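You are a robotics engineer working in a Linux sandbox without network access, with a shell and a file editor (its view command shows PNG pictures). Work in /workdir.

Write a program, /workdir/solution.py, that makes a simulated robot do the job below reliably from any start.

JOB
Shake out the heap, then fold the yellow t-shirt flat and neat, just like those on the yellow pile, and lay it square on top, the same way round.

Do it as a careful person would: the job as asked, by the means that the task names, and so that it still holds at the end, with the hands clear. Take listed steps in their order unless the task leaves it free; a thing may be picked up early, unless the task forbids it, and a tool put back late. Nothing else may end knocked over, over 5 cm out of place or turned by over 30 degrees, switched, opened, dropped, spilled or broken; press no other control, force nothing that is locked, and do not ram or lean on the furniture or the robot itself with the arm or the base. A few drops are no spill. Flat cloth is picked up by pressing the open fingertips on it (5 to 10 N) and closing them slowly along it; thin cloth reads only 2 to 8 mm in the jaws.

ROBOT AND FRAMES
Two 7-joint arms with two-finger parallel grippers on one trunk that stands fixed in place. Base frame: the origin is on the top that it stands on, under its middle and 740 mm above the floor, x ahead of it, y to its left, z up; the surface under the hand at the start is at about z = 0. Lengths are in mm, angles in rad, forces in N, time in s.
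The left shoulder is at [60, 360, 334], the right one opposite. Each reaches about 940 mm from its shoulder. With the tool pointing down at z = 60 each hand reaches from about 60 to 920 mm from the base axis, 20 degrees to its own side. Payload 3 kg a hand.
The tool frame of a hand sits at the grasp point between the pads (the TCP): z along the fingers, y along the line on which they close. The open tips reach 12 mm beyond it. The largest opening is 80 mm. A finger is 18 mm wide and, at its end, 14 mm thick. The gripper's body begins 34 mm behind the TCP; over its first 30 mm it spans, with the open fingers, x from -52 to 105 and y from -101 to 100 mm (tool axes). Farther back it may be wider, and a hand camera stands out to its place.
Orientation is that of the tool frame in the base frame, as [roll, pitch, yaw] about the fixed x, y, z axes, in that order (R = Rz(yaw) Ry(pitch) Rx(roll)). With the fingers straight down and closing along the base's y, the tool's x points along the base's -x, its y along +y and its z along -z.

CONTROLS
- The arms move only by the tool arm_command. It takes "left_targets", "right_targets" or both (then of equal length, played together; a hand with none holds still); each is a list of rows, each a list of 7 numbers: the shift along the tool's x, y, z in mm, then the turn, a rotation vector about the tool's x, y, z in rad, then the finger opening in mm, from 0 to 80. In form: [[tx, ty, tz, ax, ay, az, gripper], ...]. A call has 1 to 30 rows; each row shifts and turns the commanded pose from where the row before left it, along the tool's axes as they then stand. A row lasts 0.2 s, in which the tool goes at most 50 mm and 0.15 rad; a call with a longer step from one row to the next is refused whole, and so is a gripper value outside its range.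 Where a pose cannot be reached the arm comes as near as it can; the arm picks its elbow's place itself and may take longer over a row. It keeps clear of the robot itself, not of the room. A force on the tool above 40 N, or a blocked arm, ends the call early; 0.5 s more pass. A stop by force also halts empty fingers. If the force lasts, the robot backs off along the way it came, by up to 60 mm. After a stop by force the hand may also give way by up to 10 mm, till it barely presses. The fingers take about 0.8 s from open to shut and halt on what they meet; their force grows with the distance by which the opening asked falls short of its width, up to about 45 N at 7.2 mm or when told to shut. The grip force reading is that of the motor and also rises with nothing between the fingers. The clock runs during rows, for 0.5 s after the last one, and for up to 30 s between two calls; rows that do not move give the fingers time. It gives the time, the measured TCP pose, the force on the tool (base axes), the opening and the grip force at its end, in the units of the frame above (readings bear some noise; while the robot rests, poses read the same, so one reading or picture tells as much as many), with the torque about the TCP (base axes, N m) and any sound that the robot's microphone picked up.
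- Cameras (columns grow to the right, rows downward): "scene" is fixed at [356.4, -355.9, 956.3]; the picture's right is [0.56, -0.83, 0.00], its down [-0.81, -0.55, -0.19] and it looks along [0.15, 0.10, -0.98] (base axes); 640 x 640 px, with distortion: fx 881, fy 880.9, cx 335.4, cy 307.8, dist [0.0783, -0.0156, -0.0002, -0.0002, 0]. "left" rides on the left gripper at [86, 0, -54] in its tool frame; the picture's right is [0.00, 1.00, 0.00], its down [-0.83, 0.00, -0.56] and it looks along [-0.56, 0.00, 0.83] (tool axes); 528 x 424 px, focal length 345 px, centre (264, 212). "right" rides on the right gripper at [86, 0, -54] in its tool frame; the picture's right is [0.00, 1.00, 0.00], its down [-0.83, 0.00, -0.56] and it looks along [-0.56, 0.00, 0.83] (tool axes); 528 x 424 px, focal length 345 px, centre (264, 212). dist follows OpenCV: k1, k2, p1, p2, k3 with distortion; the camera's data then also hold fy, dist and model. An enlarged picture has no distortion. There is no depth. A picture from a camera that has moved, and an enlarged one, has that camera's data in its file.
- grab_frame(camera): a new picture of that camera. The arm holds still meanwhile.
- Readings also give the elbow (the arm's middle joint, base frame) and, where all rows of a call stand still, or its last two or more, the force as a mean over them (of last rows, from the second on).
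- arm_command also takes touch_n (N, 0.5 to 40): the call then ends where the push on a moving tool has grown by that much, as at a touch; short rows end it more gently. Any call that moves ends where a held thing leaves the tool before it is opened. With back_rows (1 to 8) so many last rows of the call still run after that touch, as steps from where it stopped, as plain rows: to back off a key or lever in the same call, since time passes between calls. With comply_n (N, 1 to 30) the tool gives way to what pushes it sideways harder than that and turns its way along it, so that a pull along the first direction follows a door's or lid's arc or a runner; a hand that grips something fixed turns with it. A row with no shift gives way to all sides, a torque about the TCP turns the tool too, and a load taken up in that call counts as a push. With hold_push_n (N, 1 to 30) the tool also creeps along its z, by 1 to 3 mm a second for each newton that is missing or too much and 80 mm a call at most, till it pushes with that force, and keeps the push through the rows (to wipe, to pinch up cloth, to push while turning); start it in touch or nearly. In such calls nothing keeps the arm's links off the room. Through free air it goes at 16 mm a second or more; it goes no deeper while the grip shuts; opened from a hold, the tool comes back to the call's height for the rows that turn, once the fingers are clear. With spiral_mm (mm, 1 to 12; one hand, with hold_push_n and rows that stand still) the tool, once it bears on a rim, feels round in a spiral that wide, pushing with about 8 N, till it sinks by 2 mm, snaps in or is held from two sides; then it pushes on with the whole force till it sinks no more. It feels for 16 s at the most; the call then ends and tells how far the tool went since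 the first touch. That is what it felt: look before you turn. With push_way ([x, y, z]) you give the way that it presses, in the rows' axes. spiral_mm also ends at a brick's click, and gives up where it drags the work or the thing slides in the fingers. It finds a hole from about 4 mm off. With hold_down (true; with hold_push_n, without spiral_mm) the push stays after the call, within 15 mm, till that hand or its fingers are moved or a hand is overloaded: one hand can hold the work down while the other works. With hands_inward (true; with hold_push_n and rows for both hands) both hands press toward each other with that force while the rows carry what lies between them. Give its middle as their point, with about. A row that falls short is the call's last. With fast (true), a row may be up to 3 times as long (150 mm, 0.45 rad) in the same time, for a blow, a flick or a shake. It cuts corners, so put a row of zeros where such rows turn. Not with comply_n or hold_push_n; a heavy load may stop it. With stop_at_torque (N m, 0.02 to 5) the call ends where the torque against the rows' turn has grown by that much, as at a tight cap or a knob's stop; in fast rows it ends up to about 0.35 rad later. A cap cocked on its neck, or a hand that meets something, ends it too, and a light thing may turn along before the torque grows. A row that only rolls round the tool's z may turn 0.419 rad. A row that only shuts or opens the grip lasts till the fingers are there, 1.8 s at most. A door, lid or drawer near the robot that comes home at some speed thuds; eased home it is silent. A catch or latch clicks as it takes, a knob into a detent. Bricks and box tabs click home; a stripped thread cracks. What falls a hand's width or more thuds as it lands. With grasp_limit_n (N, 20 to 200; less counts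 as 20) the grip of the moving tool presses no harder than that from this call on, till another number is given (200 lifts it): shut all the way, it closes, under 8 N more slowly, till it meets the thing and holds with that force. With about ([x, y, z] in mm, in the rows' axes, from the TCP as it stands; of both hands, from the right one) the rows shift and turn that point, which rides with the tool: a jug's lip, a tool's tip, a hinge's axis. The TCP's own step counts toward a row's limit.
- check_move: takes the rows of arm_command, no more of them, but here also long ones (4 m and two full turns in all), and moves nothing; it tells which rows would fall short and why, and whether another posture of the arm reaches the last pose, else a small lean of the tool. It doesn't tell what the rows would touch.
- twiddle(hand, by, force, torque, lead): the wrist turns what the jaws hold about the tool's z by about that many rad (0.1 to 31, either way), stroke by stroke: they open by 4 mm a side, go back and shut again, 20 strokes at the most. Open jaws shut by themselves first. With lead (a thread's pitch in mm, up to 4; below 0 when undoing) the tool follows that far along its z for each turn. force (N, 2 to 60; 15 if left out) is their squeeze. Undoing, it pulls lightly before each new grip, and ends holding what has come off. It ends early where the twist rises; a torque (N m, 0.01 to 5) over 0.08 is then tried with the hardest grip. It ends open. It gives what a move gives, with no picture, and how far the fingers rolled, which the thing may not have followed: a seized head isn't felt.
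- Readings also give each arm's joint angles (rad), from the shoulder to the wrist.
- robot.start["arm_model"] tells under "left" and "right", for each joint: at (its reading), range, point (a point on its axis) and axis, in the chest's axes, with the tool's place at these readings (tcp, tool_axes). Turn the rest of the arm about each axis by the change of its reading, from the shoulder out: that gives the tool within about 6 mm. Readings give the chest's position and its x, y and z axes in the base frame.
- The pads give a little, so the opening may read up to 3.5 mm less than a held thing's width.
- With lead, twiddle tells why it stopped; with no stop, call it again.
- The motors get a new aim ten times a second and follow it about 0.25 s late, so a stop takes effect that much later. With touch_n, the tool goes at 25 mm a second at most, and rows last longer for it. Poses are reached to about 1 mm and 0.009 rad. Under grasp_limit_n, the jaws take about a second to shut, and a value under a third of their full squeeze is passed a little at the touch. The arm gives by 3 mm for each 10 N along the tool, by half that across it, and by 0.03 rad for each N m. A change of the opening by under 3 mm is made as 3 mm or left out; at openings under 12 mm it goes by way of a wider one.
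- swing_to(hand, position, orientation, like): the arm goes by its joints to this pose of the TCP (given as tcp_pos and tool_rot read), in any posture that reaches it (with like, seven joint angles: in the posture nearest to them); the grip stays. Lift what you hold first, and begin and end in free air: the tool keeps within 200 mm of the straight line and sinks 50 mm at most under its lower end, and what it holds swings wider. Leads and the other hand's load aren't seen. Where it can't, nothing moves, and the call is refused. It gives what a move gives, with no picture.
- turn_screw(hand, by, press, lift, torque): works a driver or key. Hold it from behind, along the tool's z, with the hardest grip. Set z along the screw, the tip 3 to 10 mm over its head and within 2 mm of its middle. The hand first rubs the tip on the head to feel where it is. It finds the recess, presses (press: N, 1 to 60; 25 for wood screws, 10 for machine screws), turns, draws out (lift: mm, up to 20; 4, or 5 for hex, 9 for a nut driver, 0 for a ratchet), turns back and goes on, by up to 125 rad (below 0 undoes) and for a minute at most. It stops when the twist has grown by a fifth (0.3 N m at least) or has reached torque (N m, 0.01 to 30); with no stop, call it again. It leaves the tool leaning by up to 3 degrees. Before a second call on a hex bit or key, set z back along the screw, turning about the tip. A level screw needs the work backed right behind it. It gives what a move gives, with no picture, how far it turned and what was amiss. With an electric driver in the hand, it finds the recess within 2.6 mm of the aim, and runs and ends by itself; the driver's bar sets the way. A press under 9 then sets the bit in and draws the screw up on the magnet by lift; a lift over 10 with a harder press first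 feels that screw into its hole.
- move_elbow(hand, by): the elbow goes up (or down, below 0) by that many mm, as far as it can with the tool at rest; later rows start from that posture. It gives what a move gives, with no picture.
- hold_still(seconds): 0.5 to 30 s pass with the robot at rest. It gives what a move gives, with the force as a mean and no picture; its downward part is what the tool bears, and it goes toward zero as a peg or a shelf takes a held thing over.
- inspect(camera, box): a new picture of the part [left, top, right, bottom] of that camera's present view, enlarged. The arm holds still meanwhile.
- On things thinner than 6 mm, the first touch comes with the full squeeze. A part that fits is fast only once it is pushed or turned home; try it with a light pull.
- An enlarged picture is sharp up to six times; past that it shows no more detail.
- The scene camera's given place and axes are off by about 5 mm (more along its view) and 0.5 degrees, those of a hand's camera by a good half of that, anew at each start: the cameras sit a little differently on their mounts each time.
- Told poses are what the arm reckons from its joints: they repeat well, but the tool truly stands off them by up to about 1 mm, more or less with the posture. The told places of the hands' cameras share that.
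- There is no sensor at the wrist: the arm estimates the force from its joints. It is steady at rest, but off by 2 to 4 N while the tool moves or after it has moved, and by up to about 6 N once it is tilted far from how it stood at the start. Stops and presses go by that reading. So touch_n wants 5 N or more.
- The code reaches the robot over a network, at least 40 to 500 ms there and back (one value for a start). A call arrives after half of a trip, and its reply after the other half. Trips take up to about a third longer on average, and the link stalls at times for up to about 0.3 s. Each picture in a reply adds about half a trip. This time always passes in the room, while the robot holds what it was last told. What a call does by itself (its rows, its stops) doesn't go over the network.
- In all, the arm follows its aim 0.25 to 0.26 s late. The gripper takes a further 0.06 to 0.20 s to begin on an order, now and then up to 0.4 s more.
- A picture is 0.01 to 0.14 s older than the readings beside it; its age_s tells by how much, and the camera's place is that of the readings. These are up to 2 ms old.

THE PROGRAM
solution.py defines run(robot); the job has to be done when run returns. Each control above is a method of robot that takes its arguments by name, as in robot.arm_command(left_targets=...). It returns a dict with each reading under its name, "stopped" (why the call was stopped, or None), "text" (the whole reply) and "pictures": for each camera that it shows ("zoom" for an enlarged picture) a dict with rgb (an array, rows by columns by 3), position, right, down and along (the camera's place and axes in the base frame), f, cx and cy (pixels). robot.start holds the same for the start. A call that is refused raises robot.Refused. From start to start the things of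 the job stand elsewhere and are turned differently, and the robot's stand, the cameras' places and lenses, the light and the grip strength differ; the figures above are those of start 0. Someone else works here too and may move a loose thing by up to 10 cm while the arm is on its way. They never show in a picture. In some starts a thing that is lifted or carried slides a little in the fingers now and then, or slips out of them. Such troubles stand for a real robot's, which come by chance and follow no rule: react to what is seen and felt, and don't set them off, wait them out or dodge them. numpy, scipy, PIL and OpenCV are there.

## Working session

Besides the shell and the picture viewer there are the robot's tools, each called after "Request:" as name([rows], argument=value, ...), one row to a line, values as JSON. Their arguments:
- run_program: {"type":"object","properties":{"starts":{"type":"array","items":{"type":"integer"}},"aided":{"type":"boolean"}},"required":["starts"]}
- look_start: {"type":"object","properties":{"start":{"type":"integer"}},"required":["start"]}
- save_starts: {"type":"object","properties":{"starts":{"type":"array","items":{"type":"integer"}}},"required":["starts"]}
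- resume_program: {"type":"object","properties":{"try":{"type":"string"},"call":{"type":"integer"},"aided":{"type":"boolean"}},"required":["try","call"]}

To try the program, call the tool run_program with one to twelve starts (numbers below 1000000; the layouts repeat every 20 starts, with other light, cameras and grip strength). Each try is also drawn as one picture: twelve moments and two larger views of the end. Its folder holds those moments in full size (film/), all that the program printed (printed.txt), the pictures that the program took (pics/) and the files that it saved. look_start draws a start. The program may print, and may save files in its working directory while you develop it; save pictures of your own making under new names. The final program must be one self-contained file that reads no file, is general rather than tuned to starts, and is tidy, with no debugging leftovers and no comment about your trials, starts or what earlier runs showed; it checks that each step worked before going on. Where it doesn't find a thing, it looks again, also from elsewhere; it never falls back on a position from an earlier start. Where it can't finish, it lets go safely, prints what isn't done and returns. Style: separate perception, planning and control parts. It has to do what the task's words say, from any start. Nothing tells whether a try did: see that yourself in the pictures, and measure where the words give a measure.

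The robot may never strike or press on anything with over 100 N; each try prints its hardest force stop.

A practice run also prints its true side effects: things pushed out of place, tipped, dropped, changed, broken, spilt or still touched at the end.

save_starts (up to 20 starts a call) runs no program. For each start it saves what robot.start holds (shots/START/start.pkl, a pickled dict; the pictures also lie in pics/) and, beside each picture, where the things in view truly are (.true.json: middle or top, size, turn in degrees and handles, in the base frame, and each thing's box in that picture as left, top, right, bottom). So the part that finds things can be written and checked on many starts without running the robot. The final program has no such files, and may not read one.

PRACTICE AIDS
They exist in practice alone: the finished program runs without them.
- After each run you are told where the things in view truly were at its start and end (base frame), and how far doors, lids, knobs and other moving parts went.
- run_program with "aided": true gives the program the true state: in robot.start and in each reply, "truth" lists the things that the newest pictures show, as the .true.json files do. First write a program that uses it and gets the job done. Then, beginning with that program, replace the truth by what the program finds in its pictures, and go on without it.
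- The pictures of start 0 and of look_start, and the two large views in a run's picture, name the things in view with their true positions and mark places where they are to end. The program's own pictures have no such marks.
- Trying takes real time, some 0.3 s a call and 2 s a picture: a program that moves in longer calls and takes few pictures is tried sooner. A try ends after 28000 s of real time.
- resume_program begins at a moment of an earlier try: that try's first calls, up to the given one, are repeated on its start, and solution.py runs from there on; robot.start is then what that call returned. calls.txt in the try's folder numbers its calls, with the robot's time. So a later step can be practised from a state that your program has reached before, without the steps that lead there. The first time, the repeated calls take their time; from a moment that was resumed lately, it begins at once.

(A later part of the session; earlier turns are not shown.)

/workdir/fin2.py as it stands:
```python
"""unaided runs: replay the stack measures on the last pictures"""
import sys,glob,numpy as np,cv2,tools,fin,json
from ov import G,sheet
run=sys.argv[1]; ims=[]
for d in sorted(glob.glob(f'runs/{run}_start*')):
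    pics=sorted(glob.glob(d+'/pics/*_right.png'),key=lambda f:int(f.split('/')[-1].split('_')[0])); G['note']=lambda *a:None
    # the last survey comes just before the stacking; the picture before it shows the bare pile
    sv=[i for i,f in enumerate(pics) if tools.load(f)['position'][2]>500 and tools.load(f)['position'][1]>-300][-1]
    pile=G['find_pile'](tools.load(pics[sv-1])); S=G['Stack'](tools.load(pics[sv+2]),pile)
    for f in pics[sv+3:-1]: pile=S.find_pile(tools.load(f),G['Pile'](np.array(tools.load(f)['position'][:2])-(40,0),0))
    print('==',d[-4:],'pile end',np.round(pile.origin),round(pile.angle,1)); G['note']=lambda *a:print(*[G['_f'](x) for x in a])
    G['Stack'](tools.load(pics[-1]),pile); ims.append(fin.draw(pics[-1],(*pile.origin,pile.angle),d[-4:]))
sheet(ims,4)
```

Request:
run_program(starts=[2013], aided=false)

```text
start 2013: the program ran to its end; ended at 1367 s after 433 calls; force stops 1, the hardest at 40 N; side effects: none; picture: runs/038_start2013/film.png
truly, at the start (base frame, mm): yellow t-shirt middle [333.0, -354.0, 35.0], its own corners (two of the hem, then the upper outer ends) [[377.0, -362.0, 1.0], [327.0, -382.0, 2.0], [218.0, -364.0, 1.0], [373.0, -297.0, 1.0]], the middle of its top edge [303.0, -354.0, 56.0], 18% lying open; caddy leaflet middle [624.0, 35.0, 133.0], turned -90.0 degrees; checked cloth middle [545.0, -604.0, 18.0], its own corners [[558.0, -573.0, 1.0], [454.0, -569.0, 37.0], [487.0, -541.0, 25.0], [600.0, -737.0, 6.0]], 30% lying open
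truly, at the end (base frame, mm): yellow t-shirt middle [179.0, -584.0, 54.0], its own corners (two of the hem, then the upper outer ends) [[266.0, -505.0, 46.0], [271.0, -614.0, 44.0], [233.0, -539.0, 59.0], [226.0, -602.0, 50.0]], the middle of its top edge [291.0, -570.0, 43.0], 28% lying open; caddy leaflet middle [624.0, 35.0, 133.0], turned -90.0 degrees; checked cloth middle [545.0, -604.0, 18.0], its own corners [[558.0, -573.0, 1.0], [454.0, -569.0, 37.0], [486.0, -541.0, 25.0], [600.0, -737.0, 6.0]], 30% lying open
Setback at 26 s: stopped in row 28 (right hand): the force on the tool passed its limit at 40 N (the readings are from after the stop); the commanded pose is now the measured one
Setback at 499 s: the packet does not lie smooth and square on the pile
```

View /workdir/runs/038_start2013/film.png

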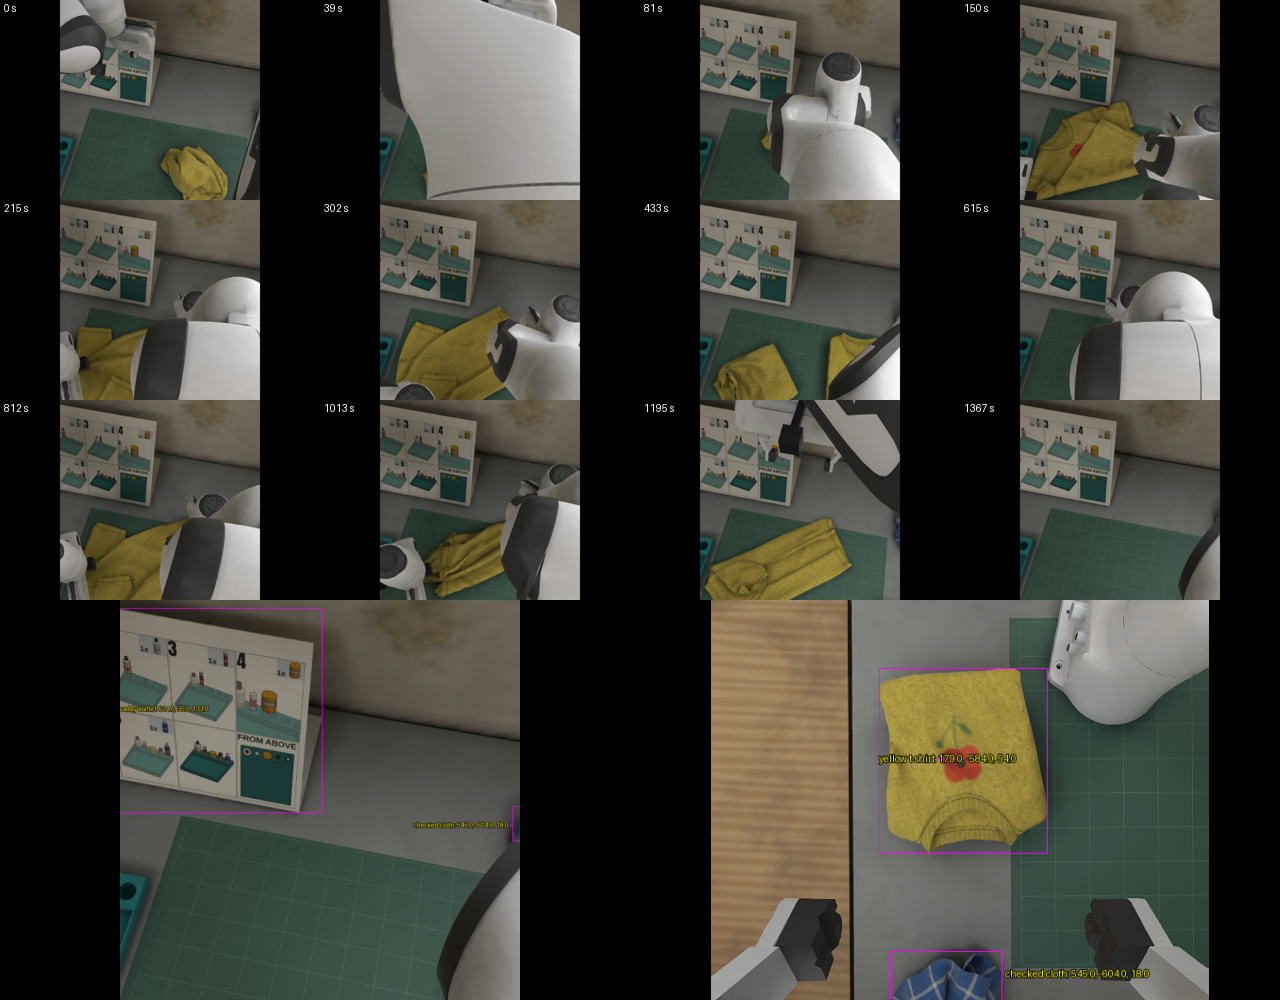

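```bash
cd /workdir && python3 fin2.py 038; cp final_038.py solution.py; cat runs/038_start2013/printed.txt; tail -n 3 runs/038_start2013/calls.txt
```

```text
== 2013 pile end [ 191. -582.] 9.0
packet [190 -579] 3.95 size 225 192 out 6.50 full 0.95
stacked 3.98 1.10 3.59 9.94 [0.00 0.06 0.12 0.47 0.43 0.41]
Setback at 26 s: stopped in row 28 (right hand): the force on the tool passed its limit at 40 N (the readings are from after the stop); the commanded pose is now the measured one
Setback at 499 s: the packet does not lie smooth and square on the pile
431 1361.9 s grab_frame
432 1367.2 s arm_command
433 1367.3 s grab_frame
```

View /workdir/view/a.png

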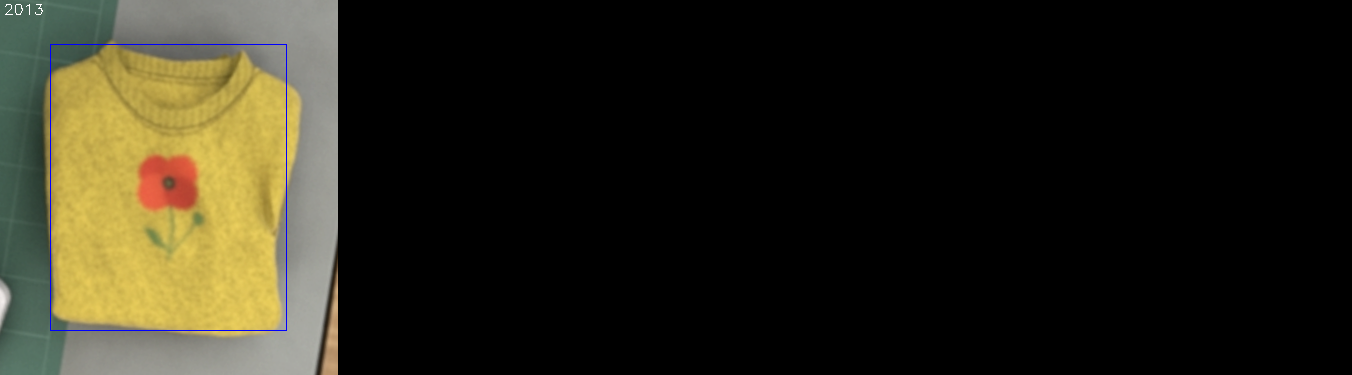

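```bash
cd /workdir && cp final_038.py solution.py && diff final_037.py solution.py; python3 -m py_compile solution.py && echo compiled; grep -n "open(\|imwrite\|imread\|pickle\|truth\|note(" solution.py; echo "tries with setbacks:"; grep -l "Setback" runs/037_start*/printed.txt runs/038_start*/printed.txt | wc -l; cat runs/037_start*/printed.txt runs/038_start*/printed.txt | sed 's/Setback at [0-9]* s: //; s/row [0-9]*/row N/' | cut -c1-90 | sort | uniq -c
```

```text
976c976
< TIME_LIMIT = 1700.0  # s; after this no new attempt is begun
---
> TIME_LIMIT = 2800.0  # s; after this no new attempt is begun
compiled
tries with setbacks:
9
      5 stopped in row N (right hand): the force on the tool passed its limit at 40 N (the reading
      5 the left hand cannot reach its corner
      1 the left hand caught too little cloth
      5 the packet does not lie smooth and square on the pile
      2 the packet is not neat
      5 the shirt does not lie flat
      1 the shirt's edge is not where it should be
```

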